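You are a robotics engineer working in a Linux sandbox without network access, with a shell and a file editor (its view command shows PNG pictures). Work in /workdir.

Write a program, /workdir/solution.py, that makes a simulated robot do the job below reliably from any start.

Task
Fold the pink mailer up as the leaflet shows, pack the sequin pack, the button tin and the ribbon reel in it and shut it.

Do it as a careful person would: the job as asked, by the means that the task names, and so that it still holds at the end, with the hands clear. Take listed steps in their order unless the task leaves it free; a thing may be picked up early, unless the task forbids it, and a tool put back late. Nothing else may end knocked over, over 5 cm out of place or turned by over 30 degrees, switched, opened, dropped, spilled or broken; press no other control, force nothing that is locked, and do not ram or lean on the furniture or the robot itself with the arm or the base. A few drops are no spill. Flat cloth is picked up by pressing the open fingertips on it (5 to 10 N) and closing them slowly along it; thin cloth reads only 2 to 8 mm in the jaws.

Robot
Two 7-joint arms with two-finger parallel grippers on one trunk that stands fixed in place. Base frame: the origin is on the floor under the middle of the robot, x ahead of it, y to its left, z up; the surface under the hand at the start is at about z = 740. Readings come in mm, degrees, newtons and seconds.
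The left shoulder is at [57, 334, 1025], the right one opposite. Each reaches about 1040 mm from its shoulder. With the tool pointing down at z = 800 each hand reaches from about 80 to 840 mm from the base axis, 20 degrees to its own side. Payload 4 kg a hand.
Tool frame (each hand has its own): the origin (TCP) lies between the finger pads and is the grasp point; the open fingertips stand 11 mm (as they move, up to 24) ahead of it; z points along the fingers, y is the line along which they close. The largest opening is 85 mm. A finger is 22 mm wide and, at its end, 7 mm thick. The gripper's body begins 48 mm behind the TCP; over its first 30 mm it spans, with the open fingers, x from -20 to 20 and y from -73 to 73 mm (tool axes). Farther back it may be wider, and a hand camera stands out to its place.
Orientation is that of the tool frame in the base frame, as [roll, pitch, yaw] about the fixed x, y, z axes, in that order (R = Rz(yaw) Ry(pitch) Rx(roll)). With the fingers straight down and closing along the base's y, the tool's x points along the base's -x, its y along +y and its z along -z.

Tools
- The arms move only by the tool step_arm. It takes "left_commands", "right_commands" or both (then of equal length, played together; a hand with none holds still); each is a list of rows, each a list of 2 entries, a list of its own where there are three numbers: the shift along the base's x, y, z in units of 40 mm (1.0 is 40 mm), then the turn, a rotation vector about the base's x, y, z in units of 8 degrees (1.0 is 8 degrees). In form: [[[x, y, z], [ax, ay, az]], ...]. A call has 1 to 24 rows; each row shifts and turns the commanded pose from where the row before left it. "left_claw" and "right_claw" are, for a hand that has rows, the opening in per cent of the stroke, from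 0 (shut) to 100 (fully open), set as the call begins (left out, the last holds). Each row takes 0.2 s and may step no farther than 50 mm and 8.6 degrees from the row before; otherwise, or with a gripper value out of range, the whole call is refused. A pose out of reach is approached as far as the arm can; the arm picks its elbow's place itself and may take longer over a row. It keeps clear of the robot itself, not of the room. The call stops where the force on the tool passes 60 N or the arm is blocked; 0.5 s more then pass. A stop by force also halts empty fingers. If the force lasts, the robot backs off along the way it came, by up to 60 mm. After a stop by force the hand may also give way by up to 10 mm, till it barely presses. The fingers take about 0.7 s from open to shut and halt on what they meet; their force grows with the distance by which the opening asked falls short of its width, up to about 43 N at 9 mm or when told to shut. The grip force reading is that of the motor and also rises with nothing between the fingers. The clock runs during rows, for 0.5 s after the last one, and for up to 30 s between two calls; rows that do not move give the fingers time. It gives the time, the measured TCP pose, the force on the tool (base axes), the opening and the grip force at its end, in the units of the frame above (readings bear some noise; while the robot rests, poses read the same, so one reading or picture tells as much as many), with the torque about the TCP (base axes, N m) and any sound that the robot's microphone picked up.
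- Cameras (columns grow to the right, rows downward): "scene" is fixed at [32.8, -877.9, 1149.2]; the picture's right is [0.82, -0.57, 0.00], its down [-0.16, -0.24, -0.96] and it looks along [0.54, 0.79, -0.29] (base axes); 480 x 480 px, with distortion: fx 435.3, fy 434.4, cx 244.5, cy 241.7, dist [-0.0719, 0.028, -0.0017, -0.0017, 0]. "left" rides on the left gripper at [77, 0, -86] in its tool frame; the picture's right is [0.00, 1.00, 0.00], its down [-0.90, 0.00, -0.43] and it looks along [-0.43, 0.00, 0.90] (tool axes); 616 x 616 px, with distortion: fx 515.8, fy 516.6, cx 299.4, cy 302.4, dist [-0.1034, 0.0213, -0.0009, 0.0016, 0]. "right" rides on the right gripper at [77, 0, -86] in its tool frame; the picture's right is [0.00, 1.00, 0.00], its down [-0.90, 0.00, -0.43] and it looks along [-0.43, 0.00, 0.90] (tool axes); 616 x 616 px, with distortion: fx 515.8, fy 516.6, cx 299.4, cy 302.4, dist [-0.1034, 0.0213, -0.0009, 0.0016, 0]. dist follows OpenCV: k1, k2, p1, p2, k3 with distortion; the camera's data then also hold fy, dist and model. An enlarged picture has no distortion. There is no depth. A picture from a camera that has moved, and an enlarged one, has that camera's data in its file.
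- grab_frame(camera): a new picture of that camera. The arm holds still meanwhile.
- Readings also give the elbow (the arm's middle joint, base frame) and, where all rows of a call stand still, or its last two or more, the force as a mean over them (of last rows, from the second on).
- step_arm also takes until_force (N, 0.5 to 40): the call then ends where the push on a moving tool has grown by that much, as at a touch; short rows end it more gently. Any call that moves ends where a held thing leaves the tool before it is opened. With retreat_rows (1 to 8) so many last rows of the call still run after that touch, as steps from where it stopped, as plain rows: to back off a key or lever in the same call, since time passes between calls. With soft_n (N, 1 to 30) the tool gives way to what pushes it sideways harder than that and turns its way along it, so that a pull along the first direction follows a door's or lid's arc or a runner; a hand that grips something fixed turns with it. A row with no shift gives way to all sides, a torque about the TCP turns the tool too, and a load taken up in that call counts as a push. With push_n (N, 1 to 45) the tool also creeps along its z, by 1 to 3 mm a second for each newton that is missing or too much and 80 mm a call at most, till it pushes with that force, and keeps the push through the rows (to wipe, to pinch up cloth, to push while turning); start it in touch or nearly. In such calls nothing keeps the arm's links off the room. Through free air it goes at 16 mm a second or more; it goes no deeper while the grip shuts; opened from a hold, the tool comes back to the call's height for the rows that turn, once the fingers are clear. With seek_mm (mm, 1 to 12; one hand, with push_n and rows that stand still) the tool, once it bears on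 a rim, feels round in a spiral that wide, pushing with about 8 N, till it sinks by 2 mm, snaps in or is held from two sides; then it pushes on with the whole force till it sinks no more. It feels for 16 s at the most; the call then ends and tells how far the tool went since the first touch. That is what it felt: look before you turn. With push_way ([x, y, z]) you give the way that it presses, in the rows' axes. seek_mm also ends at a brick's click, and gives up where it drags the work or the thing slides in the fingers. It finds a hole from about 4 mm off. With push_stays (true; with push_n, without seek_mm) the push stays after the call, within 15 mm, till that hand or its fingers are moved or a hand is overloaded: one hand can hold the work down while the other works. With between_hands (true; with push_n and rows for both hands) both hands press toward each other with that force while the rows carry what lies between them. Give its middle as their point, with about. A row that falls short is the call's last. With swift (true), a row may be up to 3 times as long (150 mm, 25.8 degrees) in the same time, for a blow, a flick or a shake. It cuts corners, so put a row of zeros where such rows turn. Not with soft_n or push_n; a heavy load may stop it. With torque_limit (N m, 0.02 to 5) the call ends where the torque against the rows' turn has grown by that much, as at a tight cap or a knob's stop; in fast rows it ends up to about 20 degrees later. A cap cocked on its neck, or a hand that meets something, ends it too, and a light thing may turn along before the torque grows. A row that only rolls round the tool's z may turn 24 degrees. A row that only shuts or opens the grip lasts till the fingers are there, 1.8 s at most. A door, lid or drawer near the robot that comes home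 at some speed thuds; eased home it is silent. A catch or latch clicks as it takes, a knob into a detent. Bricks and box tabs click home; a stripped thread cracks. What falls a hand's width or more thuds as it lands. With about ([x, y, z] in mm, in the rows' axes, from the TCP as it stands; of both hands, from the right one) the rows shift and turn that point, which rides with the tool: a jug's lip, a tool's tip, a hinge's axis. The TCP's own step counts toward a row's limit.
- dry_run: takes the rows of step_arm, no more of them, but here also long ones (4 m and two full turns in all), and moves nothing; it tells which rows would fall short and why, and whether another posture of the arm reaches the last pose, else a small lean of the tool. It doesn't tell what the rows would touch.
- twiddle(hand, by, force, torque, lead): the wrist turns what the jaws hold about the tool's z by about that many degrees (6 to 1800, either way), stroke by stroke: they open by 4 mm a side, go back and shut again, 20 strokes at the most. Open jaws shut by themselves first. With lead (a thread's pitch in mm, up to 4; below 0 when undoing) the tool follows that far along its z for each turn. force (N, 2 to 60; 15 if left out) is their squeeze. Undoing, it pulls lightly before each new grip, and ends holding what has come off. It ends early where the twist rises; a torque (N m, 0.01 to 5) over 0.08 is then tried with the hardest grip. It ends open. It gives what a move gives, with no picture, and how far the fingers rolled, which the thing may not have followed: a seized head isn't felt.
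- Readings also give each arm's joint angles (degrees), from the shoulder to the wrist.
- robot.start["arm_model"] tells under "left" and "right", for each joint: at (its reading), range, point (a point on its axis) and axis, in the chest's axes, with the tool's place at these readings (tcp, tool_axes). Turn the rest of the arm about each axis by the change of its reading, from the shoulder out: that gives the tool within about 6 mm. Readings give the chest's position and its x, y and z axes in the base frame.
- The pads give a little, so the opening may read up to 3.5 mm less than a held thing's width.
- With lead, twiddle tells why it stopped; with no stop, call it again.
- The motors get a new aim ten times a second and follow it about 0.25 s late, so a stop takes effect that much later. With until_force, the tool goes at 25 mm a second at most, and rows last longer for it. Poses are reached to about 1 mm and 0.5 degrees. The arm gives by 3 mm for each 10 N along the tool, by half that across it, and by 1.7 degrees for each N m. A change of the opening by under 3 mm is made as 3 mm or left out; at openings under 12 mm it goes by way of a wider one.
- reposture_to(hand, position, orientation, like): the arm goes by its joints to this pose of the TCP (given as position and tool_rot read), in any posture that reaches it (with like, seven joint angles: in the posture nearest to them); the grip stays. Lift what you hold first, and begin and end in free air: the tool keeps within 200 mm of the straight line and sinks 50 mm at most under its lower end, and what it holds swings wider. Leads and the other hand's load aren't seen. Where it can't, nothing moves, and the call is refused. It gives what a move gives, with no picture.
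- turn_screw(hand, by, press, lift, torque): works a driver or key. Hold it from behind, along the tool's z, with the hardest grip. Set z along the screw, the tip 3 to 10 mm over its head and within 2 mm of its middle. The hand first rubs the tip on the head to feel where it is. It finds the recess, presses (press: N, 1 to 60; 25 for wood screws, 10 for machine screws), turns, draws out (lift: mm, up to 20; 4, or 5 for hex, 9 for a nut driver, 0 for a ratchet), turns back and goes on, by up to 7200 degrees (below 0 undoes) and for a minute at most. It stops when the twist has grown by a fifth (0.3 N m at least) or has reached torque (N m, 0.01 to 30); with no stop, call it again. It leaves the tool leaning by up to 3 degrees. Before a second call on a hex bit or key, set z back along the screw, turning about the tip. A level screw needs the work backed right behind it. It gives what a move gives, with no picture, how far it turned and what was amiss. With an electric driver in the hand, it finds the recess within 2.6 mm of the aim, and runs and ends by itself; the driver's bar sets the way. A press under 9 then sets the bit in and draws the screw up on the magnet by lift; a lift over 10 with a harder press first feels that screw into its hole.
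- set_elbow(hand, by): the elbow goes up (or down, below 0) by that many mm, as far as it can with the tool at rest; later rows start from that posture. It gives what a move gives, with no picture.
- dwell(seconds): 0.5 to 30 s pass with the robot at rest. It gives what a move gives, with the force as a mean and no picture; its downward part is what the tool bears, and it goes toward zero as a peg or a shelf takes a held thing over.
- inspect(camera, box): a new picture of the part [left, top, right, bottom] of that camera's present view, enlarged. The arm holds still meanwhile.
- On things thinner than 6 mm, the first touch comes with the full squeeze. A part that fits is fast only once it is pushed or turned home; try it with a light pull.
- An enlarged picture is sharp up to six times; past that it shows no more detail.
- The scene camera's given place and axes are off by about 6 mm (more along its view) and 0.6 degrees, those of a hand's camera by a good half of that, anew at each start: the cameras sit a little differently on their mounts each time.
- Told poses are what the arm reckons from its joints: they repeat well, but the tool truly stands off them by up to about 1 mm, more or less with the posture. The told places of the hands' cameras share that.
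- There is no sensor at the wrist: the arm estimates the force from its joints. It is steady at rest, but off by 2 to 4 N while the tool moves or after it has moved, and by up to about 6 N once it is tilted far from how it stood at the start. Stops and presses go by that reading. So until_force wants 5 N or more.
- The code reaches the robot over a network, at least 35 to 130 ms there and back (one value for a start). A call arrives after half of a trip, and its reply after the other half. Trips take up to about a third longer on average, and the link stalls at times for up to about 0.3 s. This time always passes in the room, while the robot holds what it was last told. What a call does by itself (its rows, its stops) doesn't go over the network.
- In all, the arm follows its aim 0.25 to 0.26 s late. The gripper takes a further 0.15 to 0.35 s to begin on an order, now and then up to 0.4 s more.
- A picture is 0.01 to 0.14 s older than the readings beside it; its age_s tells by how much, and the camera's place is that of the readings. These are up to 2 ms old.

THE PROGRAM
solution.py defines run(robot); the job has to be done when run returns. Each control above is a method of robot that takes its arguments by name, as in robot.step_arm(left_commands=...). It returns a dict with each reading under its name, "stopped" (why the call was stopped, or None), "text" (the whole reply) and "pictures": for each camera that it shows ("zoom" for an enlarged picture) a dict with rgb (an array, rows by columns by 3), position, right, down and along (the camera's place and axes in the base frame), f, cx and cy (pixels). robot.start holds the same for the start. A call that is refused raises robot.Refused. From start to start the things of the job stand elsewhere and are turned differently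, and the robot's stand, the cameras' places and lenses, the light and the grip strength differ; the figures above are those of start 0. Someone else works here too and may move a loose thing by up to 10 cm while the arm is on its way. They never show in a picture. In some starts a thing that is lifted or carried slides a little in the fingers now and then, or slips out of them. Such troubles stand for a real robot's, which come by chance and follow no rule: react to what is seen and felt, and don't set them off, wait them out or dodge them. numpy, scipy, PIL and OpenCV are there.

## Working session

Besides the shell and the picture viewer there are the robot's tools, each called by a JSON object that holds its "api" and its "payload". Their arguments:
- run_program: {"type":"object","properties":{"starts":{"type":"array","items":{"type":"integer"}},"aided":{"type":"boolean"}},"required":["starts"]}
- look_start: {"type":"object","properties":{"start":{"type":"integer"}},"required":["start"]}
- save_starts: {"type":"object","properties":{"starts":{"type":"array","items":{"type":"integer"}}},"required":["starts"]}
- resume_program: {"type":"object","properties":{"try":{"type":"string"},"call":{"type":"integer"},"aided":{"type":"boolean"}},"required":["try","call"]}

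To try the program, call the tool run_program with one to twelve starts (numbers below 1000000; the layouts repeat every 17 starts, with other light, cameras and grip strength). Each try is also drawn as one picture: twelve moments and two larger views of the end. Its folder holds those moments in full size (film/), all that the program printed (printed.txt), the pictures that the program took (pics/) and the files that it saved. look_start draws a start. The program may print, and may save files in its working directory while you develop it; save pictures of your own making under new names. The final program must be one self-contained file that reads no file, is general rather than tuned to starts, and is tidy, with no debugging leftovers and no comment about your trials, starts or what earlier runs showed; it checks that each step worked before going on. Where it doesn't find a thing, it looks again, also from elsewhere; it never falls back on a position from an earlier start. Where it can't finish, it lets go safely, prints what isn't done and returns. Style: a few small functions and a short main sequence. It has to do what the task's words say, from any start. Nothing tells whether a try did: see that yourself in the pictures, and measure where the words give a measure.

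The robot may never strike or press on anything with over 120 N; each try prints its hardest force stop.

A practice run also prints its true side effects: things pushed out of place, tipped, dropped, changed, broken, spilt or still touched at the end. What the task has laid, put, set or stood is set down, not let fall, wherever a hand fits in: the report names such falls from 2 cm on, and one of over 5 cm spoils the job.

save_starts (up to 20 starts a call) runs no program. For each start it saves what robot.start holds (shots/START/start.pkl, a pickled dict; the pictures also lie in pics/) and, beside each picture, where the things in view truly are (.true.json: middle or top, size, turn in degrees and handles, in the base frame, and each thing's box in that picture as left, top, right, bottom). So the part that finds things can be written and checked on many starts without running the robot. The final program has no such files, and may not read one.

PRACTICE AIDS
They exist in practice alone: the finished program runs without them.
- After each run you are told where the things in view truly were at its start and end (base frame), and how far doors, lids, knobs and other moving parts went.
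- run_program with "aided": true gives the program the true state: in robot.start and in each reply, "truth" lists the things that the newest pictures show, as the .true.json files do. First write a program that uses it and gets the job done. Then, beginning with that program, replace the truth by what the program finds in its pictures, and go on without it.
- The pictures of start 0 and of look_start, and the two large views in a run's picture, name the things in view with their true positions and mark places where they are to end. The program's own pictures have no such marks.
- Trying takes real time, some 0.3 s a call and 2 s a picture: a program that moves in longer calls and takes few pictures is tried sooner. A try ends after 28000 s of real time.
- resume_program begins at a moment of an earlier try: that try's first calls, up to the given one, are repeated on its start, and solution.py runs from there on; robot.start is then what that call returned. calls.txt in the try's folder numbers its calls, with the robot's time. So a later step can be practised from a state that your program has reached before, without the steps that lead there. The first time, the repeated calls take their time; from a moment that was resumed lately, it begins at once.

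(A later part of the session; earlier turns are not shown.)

```bash
cd /workdir; cat src/25_room.py; cat dev/t8.py dev/drop.py dev/hooks.py
```

```text
# ---------------------------------------------------------------- the table and the three things

SHOULDER = {LEFT: (57, 334), RIGHT: (57, -334)}
SURVEY_JOINTS = (-30, 18, -62, 82, 10, 89, 143)
# Balls (x, y, z, radius) that fill the open hand: fingers, knuckles, body, camera and wrist.
HAND = np.array([(0, -46, -8, 11), (0, 46, -8, 11), (0, -58, -42, 18), (0, 58, -42, 18), (-10, 0, -105, 46),
                 (80, 0, -112, 24), (40, 0, -160, 50), (0, 0, -230, 46)])


def overview(side, x=520, y=330, z=1170, lean=25, camera=UP):
    return aim((x, -side * y, z), (0, -side * np.tan(np.radians(lean)), 1), camera)


def wrist_reach(side, pose):
    """How far the wrist is from the shoulder, seen from above."""
    return np.hypot(*(apply(pose, (0, 0, -330))[:2] - SHOULDER[side]))


def rise(arms, side, height=140):
    """Takes a hand straight up, if it is lower than this, and opens it."""
    arms.move(side, shift(z=max(TABLE_Z + height - arms.here(side)[2, 3], 0)) @ arms.here(side))
    arms.move(side, arms.here(side), width=85)


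class Bench:
    """What the cameras show of the table: the mailer, the three things and the room that is free."""

    def __init__(self):
        self.box, self.places, self.room, self.surveys = Mailer(520, 0, 0), {}, None, 0
        self.tumbled = None

    def survey(self, arms):
        """Takes pictures from three sides with both hands. The blank's outline in them also trues up the cameras."""
        pictures, elsewhere = [], shift(x=-25 * self.surveys, z=15 * self.surveys)
        self.surveys += 1
        self.box.place[:], arms.mounts = (520, 0, 0), {side: np.zeros(6) for side in NAME}
        for view in ((390, 165, 1130, 6, np.array([-1.0, 0, 0])), (), (500, 200, 990, 45)):
            arms.move_both({side: [elsewhere @ overview(side, *view)] for side in NAME}, dict.fromkeys(NAME, 85))
            for side in NAME:
                if not pictures:
                    arms.settle(side, SURVEY_JOINTS)
            pictures += [arms.picture(side) for side in NAME]
        search_mailer(self.box, pictures, 260, 180)
        fit_mailer(self.box, pictures)
        require(fit_mailer(self.box, pictures, mounts=list(arms.mounts.values())) > 0.7, "the flat mailer can't be made out")
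        for item in ITEMS:
            self.find(arms, item, pictures)
        self.room = map_table(self.box, self.places, pictures)

    def room_at(self, points):
        return sample(self.room, (points[..., 1::-1] - GRID[0, 0, 1::-1]) / CELL, -50)

    def make_out(self, item, pictures, raised):
        """Where these pictures show an item, or None. A round one that has tumbled may show its plain underside."""
        place = find_item(item, item, pictures, raised)
        if place is None and item == self.tumbled != "sequin pack":
            place = find_item(item, "underside", pictures, raised)
            return place if place is not None and self.room_at(place[None]) > 20 else None
        return place

    def find(self, arms, item, pictures=(), raised=0.0):
        """Finds an item in these pictures, or else from high up, at one place after another."""
        place = self.make_out(item, pictures, raised)
        for side, (x, y) in product(NAME, ((520, 330), (400, 130), (600, 130), (400, 480))):
            if place is None:
                rise(arms, side, 260)
                arms.move(side, overview(side, x, y))
                place = self.make_out(item, [arms.picture(side)], raised)
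                arms.move(side, overview(side))
        require(place is not None, f"the {item} can't be found")
        self.places[item] = place

    def spot(self, item):
        """Where an item lies in the mailer's frame."""
        return apply(np.linalg.inv(self.box.pose), (*self.places[item][:2], 0))[:2]

    def is_packed(self, item):
        return self.box.angles["left inner"] > 45 and np.all(np.abs(self.spot(item)) < (74, 46))

    def clearance(self, side, pose, item):
        """How far the open hand stays from everything but this item, and its wrist from the shoulder."""
        solid = [apply(self.box.panel(name), flat(spread(panel[3], 15))) for name, panel in PANELS.items()]
        solid += [apply(standing(*place), ITEMS[other][1]) for other, place in self.places.items() if other != item]
        centres = apply(pose, HAND[:, :3])
        apart = np.linalg.norm(centres[:, None] - np.vstack(solid), axis=2).min(1)
        apart = np.minimum(apart, self.room_at(centres) + 0.35 * (centres[:, 2] - TABLE_Z)) - HAND[:, 3]
        return min(*apart, wrist_reach(side, pose) - 235)


def over(x, y, yaw, z, tilt):
    """The hand over a place on the table. Its camera points toward yaw, and it leans that way by tilt."""
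    return standing(x, y, yaw) @ shift(z=z) @ turn(y=tilt) @ aim((0, 0, 0), UP, np.array([1.0, 0, 0]))


def plan_grasp(bench, item, tilt):
    """The hand for an item, and the yaw at which that hand has most room."""
    x, y, yaw = bench.places[item]
    side = LEFT if y > 40 else RIGHT
    yaws = [(yaw - 90 - 170) % 180 + 170] if item == "sequin pack" else range(180, 321, 10)
    if side == RIGHT:
        yaws = [(yaw - 90 - 10) % 180 + 10] if item == "sequin pack" else range(180, 39, -10)
    return side, max(yaws, key=lambda yaw: min(bench.clearance(side, over(x, y, yaw, 6, tilt), item), 20))


def take(arms, side, item, pose):
    """Lowers the open hand round an item and closes it. True if the item is then between the fingers."""
    width, opening = ITEMS[item][0], arms.width[side]
    if arms.move(side, pose, step=12, until_force=12) and abs(arms.grip(side, width - 7) - width + 1) < 3.5:
        return True
    arms.grip(side, opening)
    return False


def pick_up(arms, bench, item, tilt):
    """Takes an item by its sides, after a look from close by. Returns the hand that holds it."""
    for _ in range(4):
        require(not bench.is_packed(item), f"the {item} has slipped into the tray")
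        place = bench.places[item]
        side, yaw = plan_grasp(bench, item, tilt)
        arms.move(side, over(*place[:2], yaw, 150, tilt), over(*place[:2], yaw, 60, tilt), width=85)
        near = arms.here(side)
        bench.find(arms, item, [arms.picture(side)])
        if np.allclose(arms.here(side), near) and np.hypot(*(bench.places[item] - place)[:2]) < 12 and plan_grasp(bench, item, tilt)[0] == side:
            place, yaw = bench.places[item], plan_grasp(bench, item, tilt)[1]
            arms.move(side, over(*place[:2], yaw, 30, tilt))
            if take(arms, side, item, over(*place[:2], yaw, 7, tilt)):
                return side
        rise(arms, side)
    raise Failed(f"the {item} can't be picked up")


def carry(arms, side, item, *path, **options):
    """Moves a hand that holds an item. True if it still has it at the end."""
    arms.move(side, *path, **options)
    return arms.opening(side) > ITEMS[item][0] - 5


def set_down(arms, side, item, pose):
    """Lowers an item till it stands, lets go and lifts the hand."""
    arms.move(side, shift(z=-5) @ pose, step=8, until_force=6)
    arms.grip(side, min(ITEMS[item][0] + 8, 85))
    arms.move(side, arms.here(side) @ shift(z=-30), step=15)


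# ---------------------------------------------------------------- making room

MIDDLE = shift(0, 51)
NOTCH = np.array([149.5, 60.3])
HULL = flat([(side * x, y) for side in NAME for x, y in ((0, -135), (95, -121), (149, -105), (231, -53), (231, 53), (141, 211), (77, 290))[::side]])


def working_place(bench):
    """The place that suits the arms best at which the blank, with its lid away from the robot, and the right hand have room."""
    needed = np.vstack([HULL, (280, 100, 0)])
    places = sorted(np.mgrid[470:565:5, 50:180:10].reshape(2, -1).T, key=lambda place: place[0] + 0.2 * abs(place @ (0.7, 1) - 450))
    return np.array([*max(places, key=lambda place: min(bench.room_at(apply(standing(*place, -90), needed)).min(), 15)), -90])


def way_to(bench, goal):
    """Poses of the blank on its way to a place. It slides before it turns much, and swerves where the room is tight."""
    start, end = (pose @ MIDDLE for pose in (bench.box.pose, standing(*goal)))
    slide, angle = (end - start)[:3, 3], (goal[2] - bench.box.place[2] + 180) % 360 - 180

    def way(swerve):
        return [shift(*slide * min(1, 1.6 * part)) @ shift(y=swerve * np.sin(np.pi * part) ** 2) @ start
                @ turn(z=angle * part ** 1.5) @ np.linalg.inv(MIDDLE)
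                for part in np.linspace(0, 1, int((np.linalg.norm(slide) + swerve) / 14 + abs(angle) / 5) + 2)]

    def room(poses):
        points = np.vstack([apply(pose, HULL) for pose in poses[len(poses) // 4:]])
        return min(bench.room_at(points[points[:, 0] > 480]).min(), 8)
    return max(map(way, (0, 30, 60)), key=room)


def make_room(arms, bench, goal):
    """Sets those items aside that lie where the blank or the fingers have to go."""
    def distance_from(poses):
        covered = np.zeros(GRID.shape[:2], np.uint8)
        for pose in poses:
            cv2.fillPoly(covered, [np.int32((apply(pose, HULL)[:, 1::-1] - GRID[0, 0, 1::-1]) / CELL)], 1)
        return signed_distance(covered) * CELL
    aside = np.minimum(distance_from(way_to(bench, goal)) - 10, distance_from([standing(*goal)]) - 35)
    for item in ITEMS:
        radius = ITEMS[item][0] * 0.57
        for _ in range(4):
            away = np.linalg.norm(GRID[..., :2] - bench.places[item][:2], axis=2)
            if aside.flat[away.argmin()] > radius:
                break
            side = pick_up(arms, bench, item, 0)
            margins = [aside - radius - 15, bench.room - radius - 20, 580 - np.linalg.norm(GRID[..., :2] - SHOULDER[side], axis=2), GRID[..., 0] - 320]
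            margins += [np.linalg.norm(GRID[..., :2] - place[:2], axis=2) - 110 for other, place in bench.places.items() if other != item]
            x, y, _ = GRID.reshape(-1, 3)[np.argmax(np.minimum(np.min(margins, axis=0), 0) * 20 - away)]
            yaw = 180 - side * 45
            if carry(arms, side, item, shift(z=24) @ arms.here(side), over(x, y, yaw, 31, 0), over(x, y, yaw, 14, 0), step=30):
                set_down(arms, side, item, over(x, y, yaw, 7, 0))
                bench.places[item] = np.array([x, y, yaw + 90])
            else:
                bench.find(arms, item)
            rise(arms, side)


def in_notch(pose, side, notch, z, play):
    """The hand with its shut fingertips in a corner between an ear and a side flap. Far out, it leans toward the robot."""
    far = apply(pose, (*notch * NOTCH, 0))[0] - 500
    hand = aim((0, 0, 0), (-np.clip(far / 900, -0.15, 0.22), 0, 1), np.array([0, side, 0.0]))
    size = np.max(FINGERTIP[:8] @ hand[:3, :3].T @ pose[:3, :2] * -notch, axis=0)
    return shift(*apply(pose, (*notch * (NOTCH + size + play), z))) @ hand


def slide_blank(arms, bench, goal):
    """Takes the blank between two fingertips in opposite corners, and leads it toward the goal as far as the arms can."""
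    def within_reach(pose, notches):
        hands = {side: in_notch(pose, side, notches[side], 0, 0) for side in NAME}
        return hands[LEFT][1, 3] > hands[RIGHT][1, 3] - 30 and all(
            bench.room_at(hand[None, :3, 3]) > 15 and 300 < wrist_reach(side, hand) < 705
            for side, hand in hands.items())
    grips = [{side: side * np.array(corner) for side in NAME} for corner in ((1, 1), (1, -1), (-1, 1), (-1, -1))]
    whole = way_to(bench, goal)
    way, notches = max(((list(takewhile(lambda pose: within_reach(pose, grip), whole)), grip) for grip in grips), key=lambda stroke: len(stroke[0]))
    require(len(way) > 1, "the blank lies where the hands can't turn it")

    def paths(*stations):
        return {side: [in_notch(pose, side, notches[side], z, play) for pose, z, play in stations] for side in NAME}
    arms.move_both(paths((way[0], 150, 7), (way[0], 15, 7)), dict.fromkeys(NAME, 0))
    arms.move_both(paths((way[0], -1.5, 7), *[(pose, -1.5, 1.5) for pose in way], (way[-1], -1.5, 5)), step=20)
    arms.move_both(paths((way[-1], 20, 5), (way[-1], 150, 5)))
    bench.box.place[:] = *way[-1][:2, 3], np.degrees(np.arctan2(way[-1][1, 0], way[-1][0, 0]))


def square_up(arms, bench, goal):
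    """Brings the blank to the working place."""
    for _ in range(7):
        rest(arms, bench.box, LEFT)
        look(arms, bench.box, LEFT, "front")
        x, y, yaw = bench.box.place - goal
        if np.hypot(x, y) < 12 and abs((yaw + 180) % 360 - 180) < 4:
            return rest(arms, bench.box, RIGHT)
        slide_blank(arms, bench, goal)
    raise Failed("the blank doesn't go to the working place")


def begin_folding(arms, bench):
    goal = working_place(bench)
    make_room(arms, bench, goal)
    square_up(arms, bench, goal)
    raise_front(arms, bench.box)
# full job through the real main, with logging; works aided or not
import pickle,os,time
def tl(spy,box,tag):
    if 'pink mailer' in spy.fresh:
        e=box.place-spy.place(); e[2]=(e[2]+180)%360-180; A=spy.angles()
        log('  SEEN',fmt(box.place),'err',fmt(e,1),*[f"{short(n)}={box.angles[n]:.0f}/{A[n]:.0f}" for n in A if n in tag or 'pink mailer '+[k for k,v in TRUE.items() if v==n][0] in spy.fresh and abs(box.angles[n]-A[n])>11])
    else: log('  SEEN',fmt(box.place),*[f"{short(n)}={box.angles[n]:.0f}" for n in tag])
def items(spy,bench):
    inv=np.linalg.inv(bench.box.pose); return ' '.join(f"{n}:{fmt(apply(inv,standing(*bench.places[n])[:3,3])[:2])}"+(f"/{fmt(apply(inv,spy.truth[n]['centre']))} y{spy.truth[n]['yaw']:.0f} t{spy.truth[n]['tilt']}" if n in spy.truth else '') for n in ITEMS if bench.places.get(n) is not None)
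def look(arms,box,side,*c):
    try: real_look(arms,box,side,*c)
    finally:
        if 'pink mailer' in arms.robot.truth: arms.robot.save()
        tl(arms.robot,box,c)
real_run,real_insist,RealBench=run,insist,Bench
G={}
def Bench():
    G['bench']=RealBench(); G['spy'].box=G['bench'].box; return G['bench']
def insist(arms,box,step):
    spy=arms.robot; name=step.func.__name__+''.join(f' {a}' for a in step.args if isinstance(a,(int,str)))
    if G.get('skip'):
        if name!=G['skip']: return
        G['skip']=None; st=pickle.load(open(G['state'],'rb')); b=G['bench']
        b.room,b.places,box.place[:],box.angles=st['room'],st['places'],st['place'],st['angles']; arms.mounts=st['mounts']
    if name==G.get('stop'): G['skip']='never'; return
    b=G['bench']; pickle.dump(dict(room=b.room,places=b.places,place=box.place,angles=box.angles,mounts=arms.mounts),open(f"state_{name.replace(' ','_')}.pkl",'wb'))
    log('STAGE',name,'after call',spy.n)
    def logged():
        try: return step()
        except Exception as e: log('FAILED',name,repr(e)); raise
    r=real_insist(arms,box,logged)
    if name.startswith(('pack','shut','begin','survey')): log('  ITEMS',items(spy,b))
    return r
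def run(robot):
    G['spy']=spy=Spy(robot); spy.Refused=robot.Refused
    if os.path.exists('/workdir/dev/resume.txt') and robot.start['time']>1: exec(open('/workdir/dev/resume.txt').read())
    real_run(spy); log('END',spy.n,round(time.process_time()),'cpu s')

# ---- practice only: let go of an item on its way over the wall; take it out again and repeat
real_carry=carry
def carry(arms,side,item,*path,**o):
    x=G.get('now')
    if x is None or max(p[2,3] for p in path)<TABLE_Z+70: return real_carry(arms,side,item,*path,**o)
    G['now']=None
    box=G['bench'].box; inv=np.linalg.inv(box.pose)
    hi=inv@max(path,key=lambda p:p[2,3]); a=hi.copy(); a[0,3]=side*(x+40); b=hi.copy(); b[0,3]=side*max(x-50,-10)
    arms.move(side,path[0],box.pose@a,**o); arms.move(side,box.pose@b,width=min(ITEMS[item][0]+10,85),**o)
    log('DROP',item,x)
    return False
real_leave=leave_tray
def leave_tray(arms,bench,side,item):
    import sys
    try: real_leave(arms,bench,side,item)
    finally: log('  NOW',sys._getframe(1).f_code.co_name,items(arms.robot,bench).split(item+':')[1].split(' button')[0].split(' ribbon')[0])
real_pack=pack
def pack(arms,bench,item):
    todo=G.get('drop',{}).get(item,[])
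    while todo:
        G['now']=todo.pop(0)
        for _ in range(3):
            work_loose(arms, bench, item)
            if (put_right if bench.is_packed(item) else put_in)(arms, bench, item): break
        else: log('GAVE UP'); break
        log('SEATED')
        if not todo: break
        box=bench.box; x,y,tilt=BERTHS[item]; side=LEFT if item=='sequin pack' else RIGHT
        arms.move(side,by_tray(box,side),in_tray(box,x,min(y,16),140,tilt),width=ITEMS[item][0]+10); arms.move(side,in_tray(box,x,y,50,tilt))
        take(arms,side,item,in_tray(box,x,y,10,tilt))
        arms.move(side,in_tray(box,x,y,50,tilt),in_tray(box,x,min(y,16),86,tilt),in_tray(box,side*235,0,86,tilt),in_tray(box,side*235,0,16,tilt))
        set_down(arms,side,item,in_tray(box,side*235,0,7,tilt)); real_leave(arms,bench,side,item)
    if item in G.get('drop',{}) and bench.is_packed(item): stow(arms,bench,item)
    else: real_pack(arms,bench,item)
# ================= dev hooks
LOG=open('log.txt','w')
def log(*a):
    print(*a,file=LOG); LOG.flush()
def fmt(v,d=0): return ",".join(f"{x:.{d}f}" for x in v)
np.set_printoptions(suppress=True,precision=1,linewidth=200)
TRUE={'front wall':'front','back wall':'back','lid':'lid','tuck flap':'tuck'}
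for _n in ('left','right'):
    TRUE.update({f'{_n} wall top':f'{_n} top',f'{_n} inner wall':f'{_n} inner',f'{_n} outer wall':f'{_n} outer',f'{_n} lid wing':f'{_n} wing',f'{_n} front ear':f'{_n} front ear',f'{_n} back ear':f'{_n} back ear'})
def short(n): return {'front':'F','back':'B','lid':'lid','tuck':'tuck'}.get(n) or n[0].upper()+''.join(w[0] for w in n.split()[1:])
class Spy:
    """wraps the robot: logs calls with the truth"""
    def __init__(s,robot):
        s.robot=robot; s.start=robot.start; s.truth={}; s.fresh={}; s.box=None; s.n=0; s.quiet=False; s.last={}; s.note(robot.start); s.scene=robot.start.get('pictures',{}).get('scene'); s.films=set(); s.film=None
    def note(s,r):
        s.fresh={t['name']:t for t in r.get('truth',[])}; s.truth.update(s.fresh)
    def angles(s):
        return {v:s.truth['pink mailer '+k]['now'] for k,v in TRUE.items() if 'pink mailer '+k in s.truth}
    def place(s):
        m=s.truth['pink mailer']; x,y,yaw=*m['centre'][:2],m['yaw']
        P=[];Q=[]
        for k,p in (('left outer wall',(-98.2,0)),('right outer wall',(98.2,0)),('front wall',(0,-59)),('back wall',(0,59))):
            t=s.fresh.get('pink mailer '+k)
            if t: P.append(p); Q.append(t['pivot'][:2])
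        P.append((0,0));Q.append((x,y))
        def res(v): return np.r_[(apply(shift(v[0],v[1])@turn(z=v[2]),np.c_[P,np.zeros(len(P))])[:,:2]-Q).ravel(),(v[2]-yaw)]
        return least_squares(res,[x,y,yaw]).x
    def state(s):
        out=[]
        m=s.fresh.get('pink mailer')
        if m:
            v=(*m['centre'],m['yaw'],m['tilt'])
            if v!=s.last.get('M'): out.append('M'+fmt(v)); s.last['M']=v
        for k,v in TRUE.items():
            t=s.fresh.get('pink mailer '+k)
            if t and abs(t['now']-s.last.get(v,0))>=1: out.append(f"{short(v)}={t['now']:.0f}"); s.last[v]=t['now']
        return ' '.join(out)
    def __getattr__(s,name):
        f=getattr(s.robot,name)
        def call(**kw):
            import sys
            r=f(**kw); s.n+=1; s.note(r); s.reply=r
            fr=sys._getframe(1)
            while fr.f_code.co_name in ('call','lead','carry','move','move_both','wait','grip','settle','<listcomp>'): fr=fr.f_back
            tag=f"{s.n} {fr.f_code.co_name}"
            if 'left_position' in r and name not in('grab_frame','inspect'):
                inv=np.linalg.inv(s.box.pose) if s.box else np.eye(4); hs=[]
                for h in ('left','right'):
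                    F=np.array(r[h+'_force'])
                    key=np.r_[r[h+'_position'],F/3]; moved=np.abs(key-s.last.get(h,key+9)).max()>2
                    if h+'_commands' in kw or kw.get('hand')==h or moved:
                        s.last[h]=key
                        R=Rotation.from_euler('xyz',r[h+'_tool_rot'],degrees=True).as_matrix(); w=r[h+'_gripper_width']
                        hs.append(f"{h[0]}({fmt(apply(inv,r[h+'_position']+R[:,2]*tip_reach(min(max(w,0),85))))}) F{fmt(inv[:3,:3]@F)}"+(f" w{w:.1f}" if h+'_claw' in kw else ''))
                ex=[l[:160] for l in r['text'].split('\n') if not l.startswith(('left_','right_','time','chest','left joints','right joints','stops so far'))]
                st=s.state()
                if not s.quiet or ex or st: log(tag,f"t{r['time']:.0f}",*hs,st,*ex)
                if s.film and s.film(fr.f_code.co_name,s.n): s.zoom()
            return r
        return call
    def save(s):
        import pickle
        pickle.dump(dict(place=s.place(),fresh=s.fresh,angles=s.angles(),pic=s.reply['pictures'],reading={k:v for k,v in s.reply.items() if k not in('pictures','truth')}),open(f'look{s.n:03d}.pkl','wb')); log(s.n,'look',s.state())
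    def zoom(s,P=(0,0,60),half=190):
        p=s.scene or SCENE
        P=apply(s.box.pose,P); q=P-p['position']; z=q@p['along']; c=np.array([p['f']*(q@p['right'])/z+p['cx'],p['f']*(q@p['down'])/z+p['cy']])
        h=max(half*p['f']/z,40); c=np.clip(c,h,480-h)
        s.note(s.robot.inspect(camera='scene',box=[int(c[0]-h),int(c[1]-h),int(c[0]+h),int(c[1]+h)])); s.n+=1
        st=s.state()
        if st: log(s.n,'zoom',st)
def true_look(arms,box,side=None,*a,**k):
    spy=arms.robot
    if not spy.truth: return
    if side: spy.grab_frame(camera=NAME[side]); spy.save()
    box.place[:]=spy.place(); box.angles.update(spy.angles())
def begin(robot,state=None):
    import pickle,os
    global SCENE
    spy=Spy(robot)
    s=int(os.getcwd().split('start')[-1]) if 'start' in os.getcwd() else 15
    if spy.scene is None:
        SCENE=pickle.load(open(f'/workdir/shots/{s%17}/start.pkl','rb'))['pictures']['scene']
    arms=Arms(spy)
    for sd in NAME:
        fz=arms.read(sd,'force')[2]
        if fz>15: arms.goal[sd]=shift(z=-18)@arms.goal[sd]
    box=Mailer(*(spy.place() if 'pink mailer' in spy.truth else getattr(robot,'place',(530,0,-90)))); spy.box=box
    return spy,arms,box
real_look=look
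```

```bash
cd /workdir; ls runs | tail -15; ls runs/044_start40; cat runs/044_start40/log.txt | cut -c1-260 | head -150
```

```text
034_start54
034_start55
034_start56
034_start57
034_start58
034_start66
036_start40
037_start29
038_start29
039_start40
040_start40
041_start40
042_start40
043_start40
044_start40
calls.txt
film
film.png
log.txt
look008.pkl
look019.pkl
look039.pkl
look058.pkl
look067.pkl
look078.pkl
look096.pkl
look114.pkl
look132.pkl
look141.pkl
look154.pkl
look173.pkl
look182.pkl
look193.pkl
look211.pkl
look229.pkl
look246.pkl
look263.pkl
look283.pkl
look302.pkl
look311.pkl
look322.pkl
look339.pkl
look356.pkl
look373.pkl
look393.pkl
look412.pkl
look421.pkl
look432.pkl
look447.pkl
look456.pkl
look469.pkl
look476.pkl
look488.pkl
look496.pkl
look501.pkl
look504.pkl
look513.pkl
look530.pkl
look536.pkl
look539.pkl
look553.pkl
look559.pkl
look562.pkl
look577.pkl
look583.pkl
look586.pkl
look600.pkl
pics
printed.txt
solution.py
state_fold_lid_left.pkl
state_pack_ribbon_reel.pkl
state_shut_lid.pkl
STAGE pack ribbon reel after call 0
1 pick_up t541 l(-210,-9,235) F-1,2,0 r(325,-189,60) F-1,0,-0 w85.1 M475,123,741,-89,0 Lt=90 Li=90 Lo=90 Lw=5 Lfe=90 Lbe=90 Rt=91 Ro=90 Rfe=90
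3 pick_up t542 r(329,-193,30) F0,1,0 F=89 Ri=88
4 take t544 r(329,-192,7) F-1,2,1 
5 take t546 r(329,-192,8) F-1,3,0 w51.7 
6 put_in t553 r(231,-45,32) F0,0,-1 Rbe=90
7 put_in t553 r(215,-21,32) F-0,0,-3 B=89
8 look 
  SEEN 474,123,-88 err -0.8,-0.3,0.5
9 lower_in t556 r(60,-20,87) F-1,1,-0 
10 lower_in t556 r(-10,-21,85) F-2,2,-1 w62.5 
DROP ribbon reel 20
11 rise t557 r(-10,-20,141) F1,-0,-1 
12 rise t559 r(-10,-20,140) F-0,0,-0 w85.1 
13 leave_tray t561 r(200,-33,170) F-1,0,-1 
14 rest t562 l(-210,-10,235) F-2,2,-0 
15 rest t563 l(-210,-10,235) F-2,2,-0 w83.2 
16 rest t566 r(209,-20,234) F-0,-1,-3 
17 rest t568 r(210,-20,235) F-1,-1,-3 w85.1 
18 rest t572 r(209,-21,235) F-1,0,-4 
19 look 
  SEEN 474,123,-89 err -0.6,-0.3,0.4
  NOW put_in 18,-26/18,-26,11 y154 t0
22 put_right t577 r(19,-20,141) F-0,2,-2 w62.5 
23 put_right t579 r(19,-21,49) F-1,1,-2 
24 take t581 r(18,-21,10) F1,0,0 
25 take t583 r(18,-21,11) F-1,-0,-1 w51.1 
26 put_right t584 r(19,-21,50) F-0,1,-2 
27 lower_in t585 r(22,-21,20) F-0,2,-1 
28 set_down t586 r(22,-21,8) F-1,0,1  stopped in row 2 (right hand): the force on the tool changed by as much as was asked; the commanded pose now lies on the row's line, as far along as the tool go
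29 set_down t588 r(23,-21,8) F-0,2,1 w60.5 
30 set_down t589 r(23,-25,37) F-1,1,-1 
31 rise t590 r(22,-25,140) F-1,-0,-1 
32 rise t592 r(22,-25,139) F-2,1,1 w85.1 
33 leave_tray t593 r(201,-35,170) F-4,2,0 
34 rest t594 l(-210,-10,235) F-1,0,1 
35 rest t595 l(-210,-10,235) F-1,0,1 w83.2 
36 rest t598 r(211,-20,235) F0,0,-5 
37 rest t599 r(211,-20,235) F-0,0,-5 w85.1 
38 rest t600 r(210,-20,235) F-1,1,-4 
39 look 
  SEEN 474,123,-88 err -0.6,-0.3,0.4
  NOW put_right 22,-27/22,-26,11 y154 t0
SEATED
42 pack t605 r(21,-22,139) F-0,0,-0 w62.5 
43 pack t606 r(22,-21,50) F-0,1,-1 
44 take t608 r(21,-21,10) F-2,0,1 
45 take t610 r(21,-20,10) F-1,0,-0 w51.1 
46 pack t612 r(234,0,17) F-0,-2,-1 
47 set_down t613 r(235,0,5) F-1,0,-1  stopped in row 2 (right hand): the force on the tool changed by as much as was asked; the commanded pose now lies on the row's line, as far along as the tool go
48 set_down t615 r(234,0,4) F-2,2,-1 w60.5 
49 set_down t616 r(234,-4,34) F-2,1,-0 
50 rise t618 r(234,-4,140) F-1,1,-2 
51 rise t619 r(235,-4,140) F0,1,1 w85.1 
52 leave_tray t620 r(200,-36,169) F-0,2,-2 
53 rest t621 l(-210,-9,235) F-1,1,1 
54 rest t621 l(-210,-9,235) F-1,1,0 w83.2 
55 rest t625 r(210,-20,234) F-0,0,-2 
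56 rest t626 r(210,-20,234) F-0,-0,-1 w85.1 
57 rest t626 r(210,-20,235) F1,-0,-3 
58 look 
  SEEN 474,123,-88 err -0.6,-0.4,0.4
61 pick_up t631 r(234,-5,61) F-1,1,-1 w85.1 
63 pick_up t632 r(234,-4,30) F-1,1,-1 
64 take t633 r(234,-4,7) F-0,1,0 
65 take t636 r(234,-4,9) F-1,1,-0 w51.7 
66 put_in t637 r(216,-20,33) F-1,0,-2 
67 look 
  SEEN 474,123,-88 err -0.7,-0.4,0.5
68 lower_in t639 r(140,-20,88) F1,1,-3 
69 lower_in t640 r(51,-20,86) F-1,0,1 w62.5 
DROP ribbon reel 100
70 rise t641 r(51,-20,141) F-1,1,-1 
71 rise t642 r(50,-20,141) F-1,1,-1 w85.1 
72 leave_tray t644 r(201,-34,170) F-1,2,-1 
73 rest t644 l(-210,-9,235) F-0,2,0 
74 rest t645 l(-210,-9,235) F-0,2,0 w83.2 
75 rest t648 r(211,-21,235) F-1,1,-2 
76 rest t649 r(211,-20,235) F-1,1,-2 w85.1 
77 rest t650 r(209,-20,235) F-1,2,-2 
78 look 
  SEEN 474,123,-89 err -0.8,-0.1,0.4
  NOW put_in 157,-22/157,-21,8 y-151 t180
81 shove t654 r(166,-23,140) F0,1,-1 w0.0 
82 shove t656 r(167,-23,41) F-2,0,1 
83 shove t658 r(166,-24,18) F0,0,3  stopped in row 3 (right hand): the force on the tool changed by as much as was asked; the commanded pose now lies on the row's line, as far along as the tool go
84 pin_wall t661 l(-100,-9,72) F-1,1,0 w5.9 
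85 pin_wall t662 l(-95,-9,61) F-11,-5,28 M475,121,741,-89,0 Lt=94 Li=86
86 shove t664 r(194,-27,17) F-2,0,7 
87 rise t665 r(195,-27,140) F-1,3,-1 
88 rise t666 r(195,-27,140) F-2,2,-0 w85.1 
89 leave_tray t667 r(200,-35,169) F-2,3,-1 
90 rest t670 l(-211,-9,235) F-2,1,-2 
91 rest t672 l(-211,-9,235) F0,2,-0 w85.1 
92 rest t673 l(-210,-9,236) F-1,0,-1 
93 rest t676 r(210,-19,234) F-0,1,-3 
94 rest t677 r(211,-18,234) F-0,1,-2 w85.1 
95 rest t678 r(210,-20,235) F0,0,-2 
96 look 
  SEEN 476,124,-87
  NOW shove 168,-28/169,-27,12 y-151 t172
99 shove t683 r(178,-31,139) F-1,0,1 w0.0 
100 shove t684 r(178,-30,41) F-1,-0,1 
101 shove t686 r(178,-30,17) F-1,0,2 M476,124,741,-88,0 stopped in row 3 (right hand): the force on the tool changed by as much as was asked; the commanded pose now lies on the row's line, as far along as the tool go
102 pin_wall t689 l(-100,-10,72) F1,1,0 w6.5 
103 pin_wall t691 l(-95,-10,61) F-9,-4,29 M477,123,741,-88,0
104 shove t692 r(193,-32,17) F-3,1,5 M477,122,741,-88,0
105 rise t693 r(195,-33,139) F-2,-1,-1 
106 rise t694 r(195,-32,140) F-3,0,-0 w85.1 
107 leave_tray t696 r(199,-34,169) F-2,0,-2 
108 rest t700 l(-211,-5,234) F-1,2,-1 
109 rest t701 l(-210,-5,235) F-3,1,0 w85.1 
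110 rest t702 l(-211,-5,235) F-1,2,0 
111 rest t706 r(208,-23,235) F1,1,-2 
112 rest t707 r(208,-23,235) F1,1,-2 w85.1 
113 rest t708 r(208,-25,235) F-1,1,-2 
114 look 
  SEEN 477,126,-87
  NOW shove 178,-31/177,-31,9 y-152 t179
117 shove t712 r(187,-34,139) F-1,0,0 w0.0 
118 shove t713 r(187,-34,41) F-1,2,1 
119 shove t715 r(187,-34,17) F0,1,3 M477,126,741,-87,0 stopped in row 3 (right hand): the force on the tool changed by as much as was asked; the commanded pose now lies on the row's line, as far along as the tool go
120 pin_wall t718 l(-100,-10,72) F-1,2,1 w5.9 
121 pin_wall t720 l(-95,-9,61) F-11,-3,28 M478,124,741,-87,0
122 shove t721 r(194,-34,17) F-2,4,6 
123 rise t722 r(196,-35,139) F-1,2,-2 
124 rise t724 r(195,-35,140) F-2,1,-1 w85.1 
125 leave_tray t725 r(201,-34,169) F-1,0,-2 
126 rest t728 l(-211,-3,235) F-1,3,-0 
127 rest t730 l(-210,-3,235) F-3,2,-0 w85.1 
128 rest t731 l(-211,-3,235) F-1,2,-2 
129 rest t735 r(209,-27,235) F-1,1,-2 
130 rest t736 r(209,-27,235) F-0,1,-2 w85.1 
131 rest t737 r(209,-26,234) F-0,0,-2 
132 look 
  SEEN 479,128,-85
  NOW shove 181,-39/182,-38,8 y-152 t180
135 pick_up t741 r(181,-39,60) F-1,-1,-0 w85.1 
137 pick_up t742 r(182,-37,30) F-0,-0,-2 
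138 take t743 r(182,-37,7) F1,1,0 
139 take t745 r(182,-37,8) F1,0,-1 w52.0 M480,128,741,-85,0
140 put_in t748 r(215,-21,32) F-2,0,-2 
141 look 
  SEEN 479,128,-85 err -0.6,-0.4,0.2
142 lower_in t751 r(21,-21,20) F-2,-0,0 
143 set_down t752 r(21,-21,7) F-0,-0,1 
144 set_down t754 r(21,-21,6) F-0,1,0 w60.5 
145 set_down t755 r(21,-25,36) F0,0,-1 
146 rise t756 r(22,-26,140) F-3,1,-1 
147 rise t757 r(21,-25,140) F-2,2,-1 w85.1 
```

```bash
cd /workdir; grep -nE "DROP|NOW|SEATED|STAGE|FAILED|SEEN|GAVE|ITEMS|END|heard|thud" runs/044_start40/log.txt | cut -c1-200; cat runs/044_start40/printed.txt | tail -20
```

```text
1:STAGE pack ribbon reel after call 0
9:  SEEN 474,123,-88 err -0.8,-0.3,0.5
12:DROP ribbon reel 20
22:  SEEN 474,123,-89 err -0.6,-0.3,0.4
23:  NOW put_in 18,-26/18,-26,11 y154 t0
42:  SEEN 474,123,-88 err -0.6,-0.3,0.4
43:  NOW put_right 22,-27/22,-26,11 y154 t0
44:SEATED
62:  SEEN 474,123,-88 err -0.6,-0.4,0.4
69:  SEEN 474,123,-88 err -0.7,-0.4,0.5
72:DROP ribbon reel 100
82:  SEEN 474,123,-89 err -0.8,-0.1,0.4
83:  NOW put_in 157,-22/157,-21,8 y-151 t180
100:  SEEN 476,124,-87
101:  NOW shove 168,-28/169,-27,12 y-151 t172
118:  SEEN 477,126,-87
119:  NOW shove 178,-31/177,-31,9 y-152 t179
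136:  SEEN 479,128,-85
137:  NOW shove 181,-39/182,-38,8 y-152 t180
144:  SEEN 479,128,-85 err -0.6,-0.4,0.2
158:  SEEN 479,128,-85 err -0.8,-0.2,0.4
159:  NOW put_in 21,-23/21,-23,11 y-107 t180
160:SEATED
178:  SEEN 479,128,-85
185:  SEEN 479,128,-85 err -0.6,-0.3,0.2
188:DROP ribbon reel 60
198:  SEEN 479,128,-85 err -0.8,-0.3,0.4
199:  NOW put_in 50,-24/50,-24,11 y-101 t180
216:  SEEN 483,131,-82 err -0.8,-0.5,0.2
217:  NOW shove 41,-23/42,-23,11 y-99 t180
234:  SEEN 485,133,-82 err -0.9,-0.5,0.4
235:  NOW shove 33,-22/34,-22,11 y-99 t180
251:  SEEN 486,136,-81 err -0.9,-0.2,0.1
252:  NOW shove 29,-22/30,-21,11 y-99 t180
268:  SEEN 488,138,-80 err -1.1,-0.6,0.1
269:  NOW shove 26,-22/26,-22,11 y-98 t180
288:  SEEN 488,138,-80 err -1.4,-0.6,0.1
289:  NOW put_right 22,-21/22,-21,11 y-98 t180
290:SEATED
308:  SEEN 488,138,-80 err -1.4,-0.6,0.0
315:  SEEN 488,138,-80 err -1.5,-0.7,0.1
318:DROP ribbon reel 80
328:  SEEN 488,138,-80 err -1.2,-1.0,0.1
329:  NOW put_in 44,-25/45,-24,11 y110 t0
345:  SEEN 488,138,-80 err -1.1,-0.9,0.2
346:  NOW shove 38,-23/37,-21,11 y110 t0
362:  SEEN 491,140,-78 err -0.9,-0.8,0.0
363:  NOW shove 31,-22/31,-22,11 y111 t0
379:  SEEN 493,141,-78 err -1.3,-0.6,0.1
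380:  NOW shove 28,-22/28,-21,11 y112 t0
399:  SEEN 493,141,-77 err -1.4,-0.2,0.3
400:  NOW put_right 22,-23/22,-22,11 y112 t0
401:SEATED
419:  SEEN 493,141,-77 err -1.4,-0.3,0.3
426:  SEEN 493,141,-77 err -1.2,-0.5,0.3
429:DROP ribbon reel 140
439:  SEEN 493,141,-77 err -1.3,-0.3,0.4
440:  NOW put_in 160,-22/160,-21,8 y129 t0
454:  SEEN 493,140,-77 err -1.3,-0.6,0.4
455:  NOW shove 227,-10/228,-9,8 y132 t0
462:  SEEN 492,140,-77 err -1.3,-1.0,0.3
476:  SEEN 493,140,-77 err -1.4,-0.7,0.4
477:  NOW put_in 21,-22/21,-21,11 y145 t0
478:SEATED
479:  ITEMS sequin pack:21,10/-0,33,11 y102 t0 button tin:-41,-29/-60,-18,11 y-136 t0 ribbon reel:21,-22/21,-21,11 y145 t0
480:STAGE fold_lid_left after call 471
486:  SEEN 492,140,-77 err -1.1,-1.0,0.1 tuck=0/0
499:  SEEN 492,141,-77 err -1.7,-2.0,0.0 tuck=56/52
508:  SEEN 493,142,-77 err -1.1,0.2,-0.1 Lw=81/81
513:STAGE shut_lid after call 500
515:  SEEN 494,144,-77 err 0.3,1.6,-0.3 lid=-3/-1 tuck=56/52
519:  SEEN 494,143,-77 err 0.2,1.0,-0.1 F=104/90
529:  SEEN 493,140,-79 err 0.2,0.3,-0.4 F=103/90 Rw=81/89
547:  SEEN 493,138,-78 err -0.1,-0.2,0.1 lid=88/91 tuck=74/88
548:FAILED shut_lid Failed('the tuck panel stands at only 74 degrees')
555:  SEEN 495,140,-78 err 2.5,1.6,-0.1 F=106/89 lid=102/91 tuck=74/88
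559:  SEEN 494,139,-79 err 1.3,1.2,-0.7 F=106/89 tuck=74/88
574:  SEEN 493,135,-78 err -0.6,-0.2,0.1 F=106/89 lid=87/91 tuck=75/88
575:FAILED shut_lid Failed('the tuck panel stands at only 75 degrees')
582:  SEEN 496,136,-78 err 1.9,1.1,0.0 F=106/89 lid=100/91 tuck=75/88
586:  SEEN 498,133,-78 err 2.7,0.8,-0.0 F=105/89 tuck=75/88
602:  SEEN 494,129,-77 err -0.8,-1.2,0.2 F=105/89 lid=88/91 tuck=74/88
603:FAILED shut_lid Failed('the tuck panel stands at only 74 degrees')
610:  SEEN 498,131,-78 err 2.7,1.3,0.1 F=107/89 lid=101/91 tuck=74/88
614:  SEEN 498,130,-78 err 2.6,1.4,0.0 F=105/89 tuck=74/88
629:  SEEN 495,126,-77 err -0.6,-0.5,0.0 F=105/89 lid=87/91 tuck=89/88
630:  ITEMS sequin pack:6,11/1,33,11 y102 t0 button tin:-56,-28/-59,-18,11 y-136 t0 ribbon reel:6,-21/22,-22,11 y145 t0
631:END 600 33 cpu s
The mailer is folded, packed and shut.
```

```bash
cd /workdir; cat src/30_fold.py
```

```text
# ---------------------------------------------------------------- folding

REST_JOINTS = (-62, 46, -52, 97, -14, 68, 114)
FINGERTIP = np.array([(sx * x, sy * y, z) for x, y, z in ((11, 3.3, 0), (11, 7, -2), (7, 13, -8))
                      for sx in (-1, 1) for sy in (-1, 1)])


def resting(box, side):
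    """Where a hand waits: at its own side, with its camera on the mailer."""
    return standing(*box.place[:2], -90) @ aim((side * 210, -15, 235), leaning(side, 50), UP)


def rest(arms, box, side, clear=0):
    """Draws the hand back along its fingers, takes it to its own side and puts the elbow back in place."""
    arms.move(side, arms.here(side) @ shift(z=-clear), resting(box, side))
    arms.move(side, resting(box, side), width=85)
    arms.settle(side, REST_JOINTS)


def verify(arms, box, side, least):
    """Rests a hand and sees with its camera that these creases are folded by at least these angles."""
    rest(arms, box, side)
    look(arms, box, side, *least)
    for name, angle in least.items():
        require(box.angles[name] >= angle, f"the {name} panel stands at only {box.angles[name]:.0f} degrees")


def see_in_place(arms, box, side, *creases):
    """Looks where the mailer lies now that the other hand holds it."""
    before = box.place[:2].copy()
    look(arms, box, side, *creases)
    require(np.hypot(*(box.place[:2] - before)) < 15, "the mailer has moved")


def pin(arms, box, side, x, y, back, camera=FRONT):
    """Presses the card on the table with the shut fingertips."""
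    def at(z):
        return box.aim((x, y, z), back, camera)
    arms.move(side, at(20) @ shift(z=-130), at(20), width=0)
    arms.move(side, at(-11), step=8)


def pin_floor(arms, box, side):
    pin(arms, box, side, side * 11, -3, leaning(side, 17, -0.06))


def ease_off(arms, side):
    arms.move(side, shift(z=35) @ arms.here(side), step=18)


def unpin(arms, box, side):
    ease_off(arms, side)
    rest(arms, box, side, 120)


def against(box, name, changed, spot, back, camera):
    """The pose in which the fingertips touch the outside of a panel."""
    panel = box.panel(name, changed)
    pose = box.aim((0, 0, 0), back, camera)
    outward = -panel[:3, 2]
    pose[:3, 3] = apply(panel, (*spot, 0)) + outward * np.max(FINGERTIP @ pose[:3, :3].T @ -outward)
    return pose


def pry(arms, box, side, spot, heading, way, camera):
    """Gets the fingertips under a flap that lies flat, and lifts its edge. The other hand pins the card.

    The flap's edge faces toward `heading` at `spot`. One finger bears on the edge and lifts it by
    friction; the hand then rolls, so that the other finger, on the side `way`, gets below the edge.
    """
    span = 23
    hand = aim((11, way * span / 2, 0), UP, np.array([camera, 0, 0]))
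    pinned = arms.tips(-side)[:2, 3]

    def at(inward, up, yaw=-4, roll=-2, lean=0):
        edge = box.pose @ shift(*spot) @ turn(z=heading) @ shift(-inward, -way * span / 2, up)
        return edge @ turn(z=way * yaw) @ turn(y=lean) @ turn(x=-way * roll) @ hand
    arms.move(side, at(-14, 110), at(-14, 20), width=span - 3.3)
    arms.move(side, at(-6, -1), step=10)
    arms.move(side, at(8, -1), step=5)
    arms.move(side, at(9, 11), step=6)
    arms.move(side, at(9, 11, -4, 21), at(7.5, 11, 4, 21), at(7.5, 17, 4, 21, 30), least=2)
    box.place[:2] += arms.tips(-side)[:2, 3] - pinned
    arms.move(side, at(9, 25, 4, 21, 30), at(14, 33, 4, 10, 30), at(26, 38, 0, 0, 30), step=6)


def raise_front(arms, box):
    """Folds the front wall well past upright and holds it there, since a crease springs back by two fifths."""
    pin(arms, box, LEFT, 22, 36, leaning(LEFT, 25, 0.1), -FRONT)
    see_in_place(arms, box, RIGHT, "front")
    pry(arms, box, RIGHT, (32, -121), -90, 1, 1)
    arc = [against(box, "front", {"front": angle}, (np.interp(angle, (60, 120), (32, 48)), -104),
                   (0.1, -np.interp(angle, (60, 120), (0.55, 0.3)), 1), FRONT)
           for angle in (60, 75, 90, 105, 120, 135, 151)]
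    arms.move(RIGHT, *arc, step=12)
    arms.wait(6)
    arms.move(RIGHT, *arc[:0:-1], step=20)
    box.angles["front"] = 85
    rest(arms, box, RIGHT, 120)
    unpin(arms, box, LEFT)
    verify(arms, box, RIGHT, {"front": 72})


def raise_handle(arms, box):
    """Lifts the lid's left wing, by which the lid and the back wall can then be taken."""
    pin(arms, box, RIGHT, 15, 192, leaning(RIGHT, 20, -0.2))
    see_in_place(arms, box, LEFT)
    pry(arms, box, LEFT, (-141, 192), 180, 1, -1)
    arms.move(LEFT, *[against(box, "left wing", {"left wing": angle}, (-124, 192), leaning(LEFT, 30), UP)
                      for angle in (65, 85, 100)], step=12)
    arms.wait(1)
    box.angles["left wing"] = 52
    rest(arms, box, LEFT, 70)
    unpin(arms, box, RIGHT)
    verify(arms, box, LEFT, {"left wing": 35})


def raise_back(arms, box):
    def holding(back, depth=0):
        panel = box.panel("left wing", {"back": back, "lid": 0, "left wing": np.interp(back, (0, 90, 150), (62, 0, -12))})
        return panel @ aim((-111 + depth, 190, CARD / 2), (-1, 0, 0), -FRONT)
    look(arms, box, LEFT, "back", "left wing")
    start = box.angles["back"] if box.angles["back"] > 12 else 0
    if not start and box.angles["left wing"] < 35:
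        raise_handle(arms, box)
    pin(arms, box, RIGHT, 148, 10, leaning(RIGHT, 40))
    see_in_place(arms, box, LEFT)
    arms.move(LEFT, holding(start, -130), holding(start, -60), width=50)
    arms.move(LEFT, holding(start), step=20)
    require(1.5 < arms.grip(LEFT, 0) < 6, "the lid's wing isn't between the fingers")
    arms.move(LEFT, *map(holding, np.linspace(start, 150, 16)[1:]), step=25)
    arms.wait(6)
    arms.move(LEFT, *map(holding, np.linspace(140, 85, 7)), step=25)
    arms.grip(LEFT, 30)
    box.angles.update({"back": 82, "left wing": 4})
    rest(arms, box, LEFT, 70)
    unpin(arms, box, RIGHT)
    verify(arms, box, LEFT, {"back": 70})


def sweep_ear(arms, box, side, wall):
    """Folds an ear in. It is pushed low down, where the push does not tip its wall."""
    ear, end = f"{NAME[side]} {wall} ear", 1 if wall == "back" else -1

    def at(angle, wall_angle):
        back = leaning(side, np.interp(angle, (30, 120), (45, 40)), np.interp(angle, (0, 120), (-0.15 - 0.1 * end, -0.25 * end)))
        return against(box, ear, {ear: angle, wall: wall_angle}, (side * 138, end * 75), back, FRONT + 0.6 * UP)
    arc = [at(angle, np.interp(angle, (45, 143), (box.angles[wall], 86))) for angle in (-16, 5, 25, 45, 65, 85, 105, 125, 143)]
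    behind = shift(*box.pose[:3, 1] * (11 + 6 * end) * end) @ arc[0]
    arms.move(side, shift(z=45) @ behind @ shift(z=-45), behind @ shift(z=-45), width=0)
    arms.move(side, behind, *arc, step=15)
    arms.wait(4)
    arms.move(side, at(125, 89), at(105, 92), at(85, 94), at(65, 94), step=15)
    arms.move(side, arms.here(side) @ shift(z=-70))
    box.angles[ear] = 82


def fold_ears(arms, box, side):
    ears = {wall: f"{NAME[side]} {wall} ear" for wall in ("front", "back")}
    pin_floor(arms, box, -side)
    see_in_place(arms, box, side, *ears.values())
    for wall, ear in ears.items():
        if box.angles[ear] < 70:
            sweep_ear(arms, box, side, wall)
    verify(arms, box, side, dict.fromkeys(ears.values(), 70))
    unpin(arms, box, -side)


def raise_side(arms, box, side):
    """Lifts the side flap by its end and presses it against the ears. It then stands about half way up."""
    outer = f"{NAME[side]} outer"
    pin_floor(arms, box, -side)
    see_in_place(arms, box, side, outer)
    pry(arms, box, side, (side * 228.5, 0), 90 - side * 90, side, -1)
    arms.move(side, *[box.aim((side * x, 0, z), leaning(side, 40), UP) for x, z in ((200, 50), (182, 66), (158, 70))],
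              *[against(box, outer, {outer: angle}, (side * x, 0), leaning(side, 40), UP) for angle, x in ((72, 150), (88, 145))], step=12)
    arms.wait(2)
    arms.move(side, box.aim((side * 230, 0, 50), leaning(side, 45), UP), box.aim((side * 265, 0, 85), leaning(side, 45), UP))
    box.angles[outer] = 46
    verify(arms, box, side, {outer: 32})
    unpin(arms, box, -side)
    arms.clicks = 0


def at_ears(box, side, x, z):
    return box.aim((side * x, 5, z), (0, -0.46, 1), FRONT)


def draw_ears(arms, box, side, by):
    """Pinches the tips of both ears and draws them down till the fingers bear on the floor.

    That turns the front and the back wall upright, by about a degree for each mm.
    """
    look(arms, box, -side)
    arms.move(side, at_ears(box, side, 98, 7.6 + by), step=20)
    arms.move(side, at_ears(box, side, 96, 7.6 + by), width=0, least=4)
    require(1.5 < arms.opening(side) < 7, "the ears aren't between the fingers")
    arms.move(side, at_ears(box, side, 96, 7), at_ears(box, side, 96, -3), step=4)


def hold_ears(arms, box, side):
    """Holds the front and the back wall upright by their ears, so that the ears opposite fit under the side wall's fold."""
    arms.move(side, at_ears(box, side, 101, 90) @ shift(z=-60), at_ears(box, side, 101, 90), width=34)
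    draw_ears(arms, box, side, 15)
    arms.move(side, at_ears(box, side, 96, 8), width=16, least=5)
    draw_ears(arms, box, side, 3.3)


def press_wall(arms, box, side):
    """Presses on the top of a rolled side wall."""
    def at(z):
        return box.aim((side * 96, -8, z), (0, -0.1, 1), np.array([-side, 0, 0.0]))
    arms.move(side, at(125), at(80), width=0)
    arms.move(side, at(52), step=6)


def astride(box, side, x, z, lean, width):
    """The hand over a side wall, with the tip of its outer finger at x and z."""
    return box.aim((side * x, -5, z), leaning(side, lean), FRONT) @ shift(y=side * width / 2)


def roll_side(arms, box, side):
    """Rolls the side flap over the ears, with one finger outside the wall and one inside.

    The inner fingertip keeps its distance from the fold until the flap is steep; sliding outward would bend that finger in.
    """
    def lead(width, *stations, **options):
        arms.move(side, *[astride(box, side, *station, width) for station in stations], width=width, **options)
        require(arms.opening(side) < width + 5, "the side flap doesn't roll in")
    lead(44, (266, 95, 52), (260, 33, 52))
    lead(44, *[(x, z, 52) for x, z in ((222, 16), (203, 43), (177, 61), (149, 71))], step=14)
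    lead(62, (128, 60, 52), (102, 55, 52), step=10)
    lead(62, (102, 49, 38), (102, 37, 30), (103, 21, 31), step=7)
    lead(48, (103, 17, 24), least=2)
    lead(37, (103, 14, -2))
    lead(34, (108, 14, -9))


def lock_side(arms, box, side):
    """Pinches the wall, with the inner finger rising so that the tabs ride over the floor, and draws them into their slots."""
    holding, held = arms.here(-side), arms.tips(-side)
    arms.move(side, astride(box, side, 100, 11, 1, 10), width=0, least=2)
    slid = (arms.tips(-side) - held)[:2, 3]
    box.place[:2] += box.pose[:2, 0] * (apply(np.linalg.inv(box.pose), arms.tips(side)[:3, 3])[0] - side * 95)
    arms.move_both({side: [astride(box, side, 100, 11, 0, 10)], -side: [shift(*slid) @ holding]}, least=3)
    require(7.5 < arms.opening(side) < 12, "the side wall doesn't close round the ears")
    arms.move(side, astride(box, side, 100, -6, 0, 10), step=3)
    arms.wait(2)
    arms.move(side, arms.tips(side), least=2)
    arms.grip(side, 30)
    arms.move(side, shift(z=85) @ arms.here(side))


def close_side(arms, box, side):
    """Rolls a side wall in and presses its tabs home. The other hand holds the wall opposite, or else its ears."""
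    wall, first = [f"{NAME[side]} {part}" for part in ("outer", "top", "inner")], box.angles[f"{NAME[-side]} inner"] < 45
    look(arms, box, side, *wall)
    (hold_ears if first else press_wall)(arms, box, -side)
    see_in_place(arms, box, side)
    if box.angles[wall[0]] < 80:
        box.angles.update(dict.fromkeys(wall, 90))
        roll_side(arms, box, side)
        lock_side(arms, box, side)
    press_wall(arms, box, side)
    arms.wait(1)
    unpin(arms, box, side)
    if first:
        arms.move(-side, at_ears(box, -side, 96, 9), width=34, least=4)
    unpin(arms, box, -side)
    require(arms.clicks, "the side wall's tabs haven't clicked home")
    box.angles.update({f"{NAME[side]} {part}": 90 for part in ("outer", "top", "inner", "front ear", "back ear")}, front=88, back=88)
```

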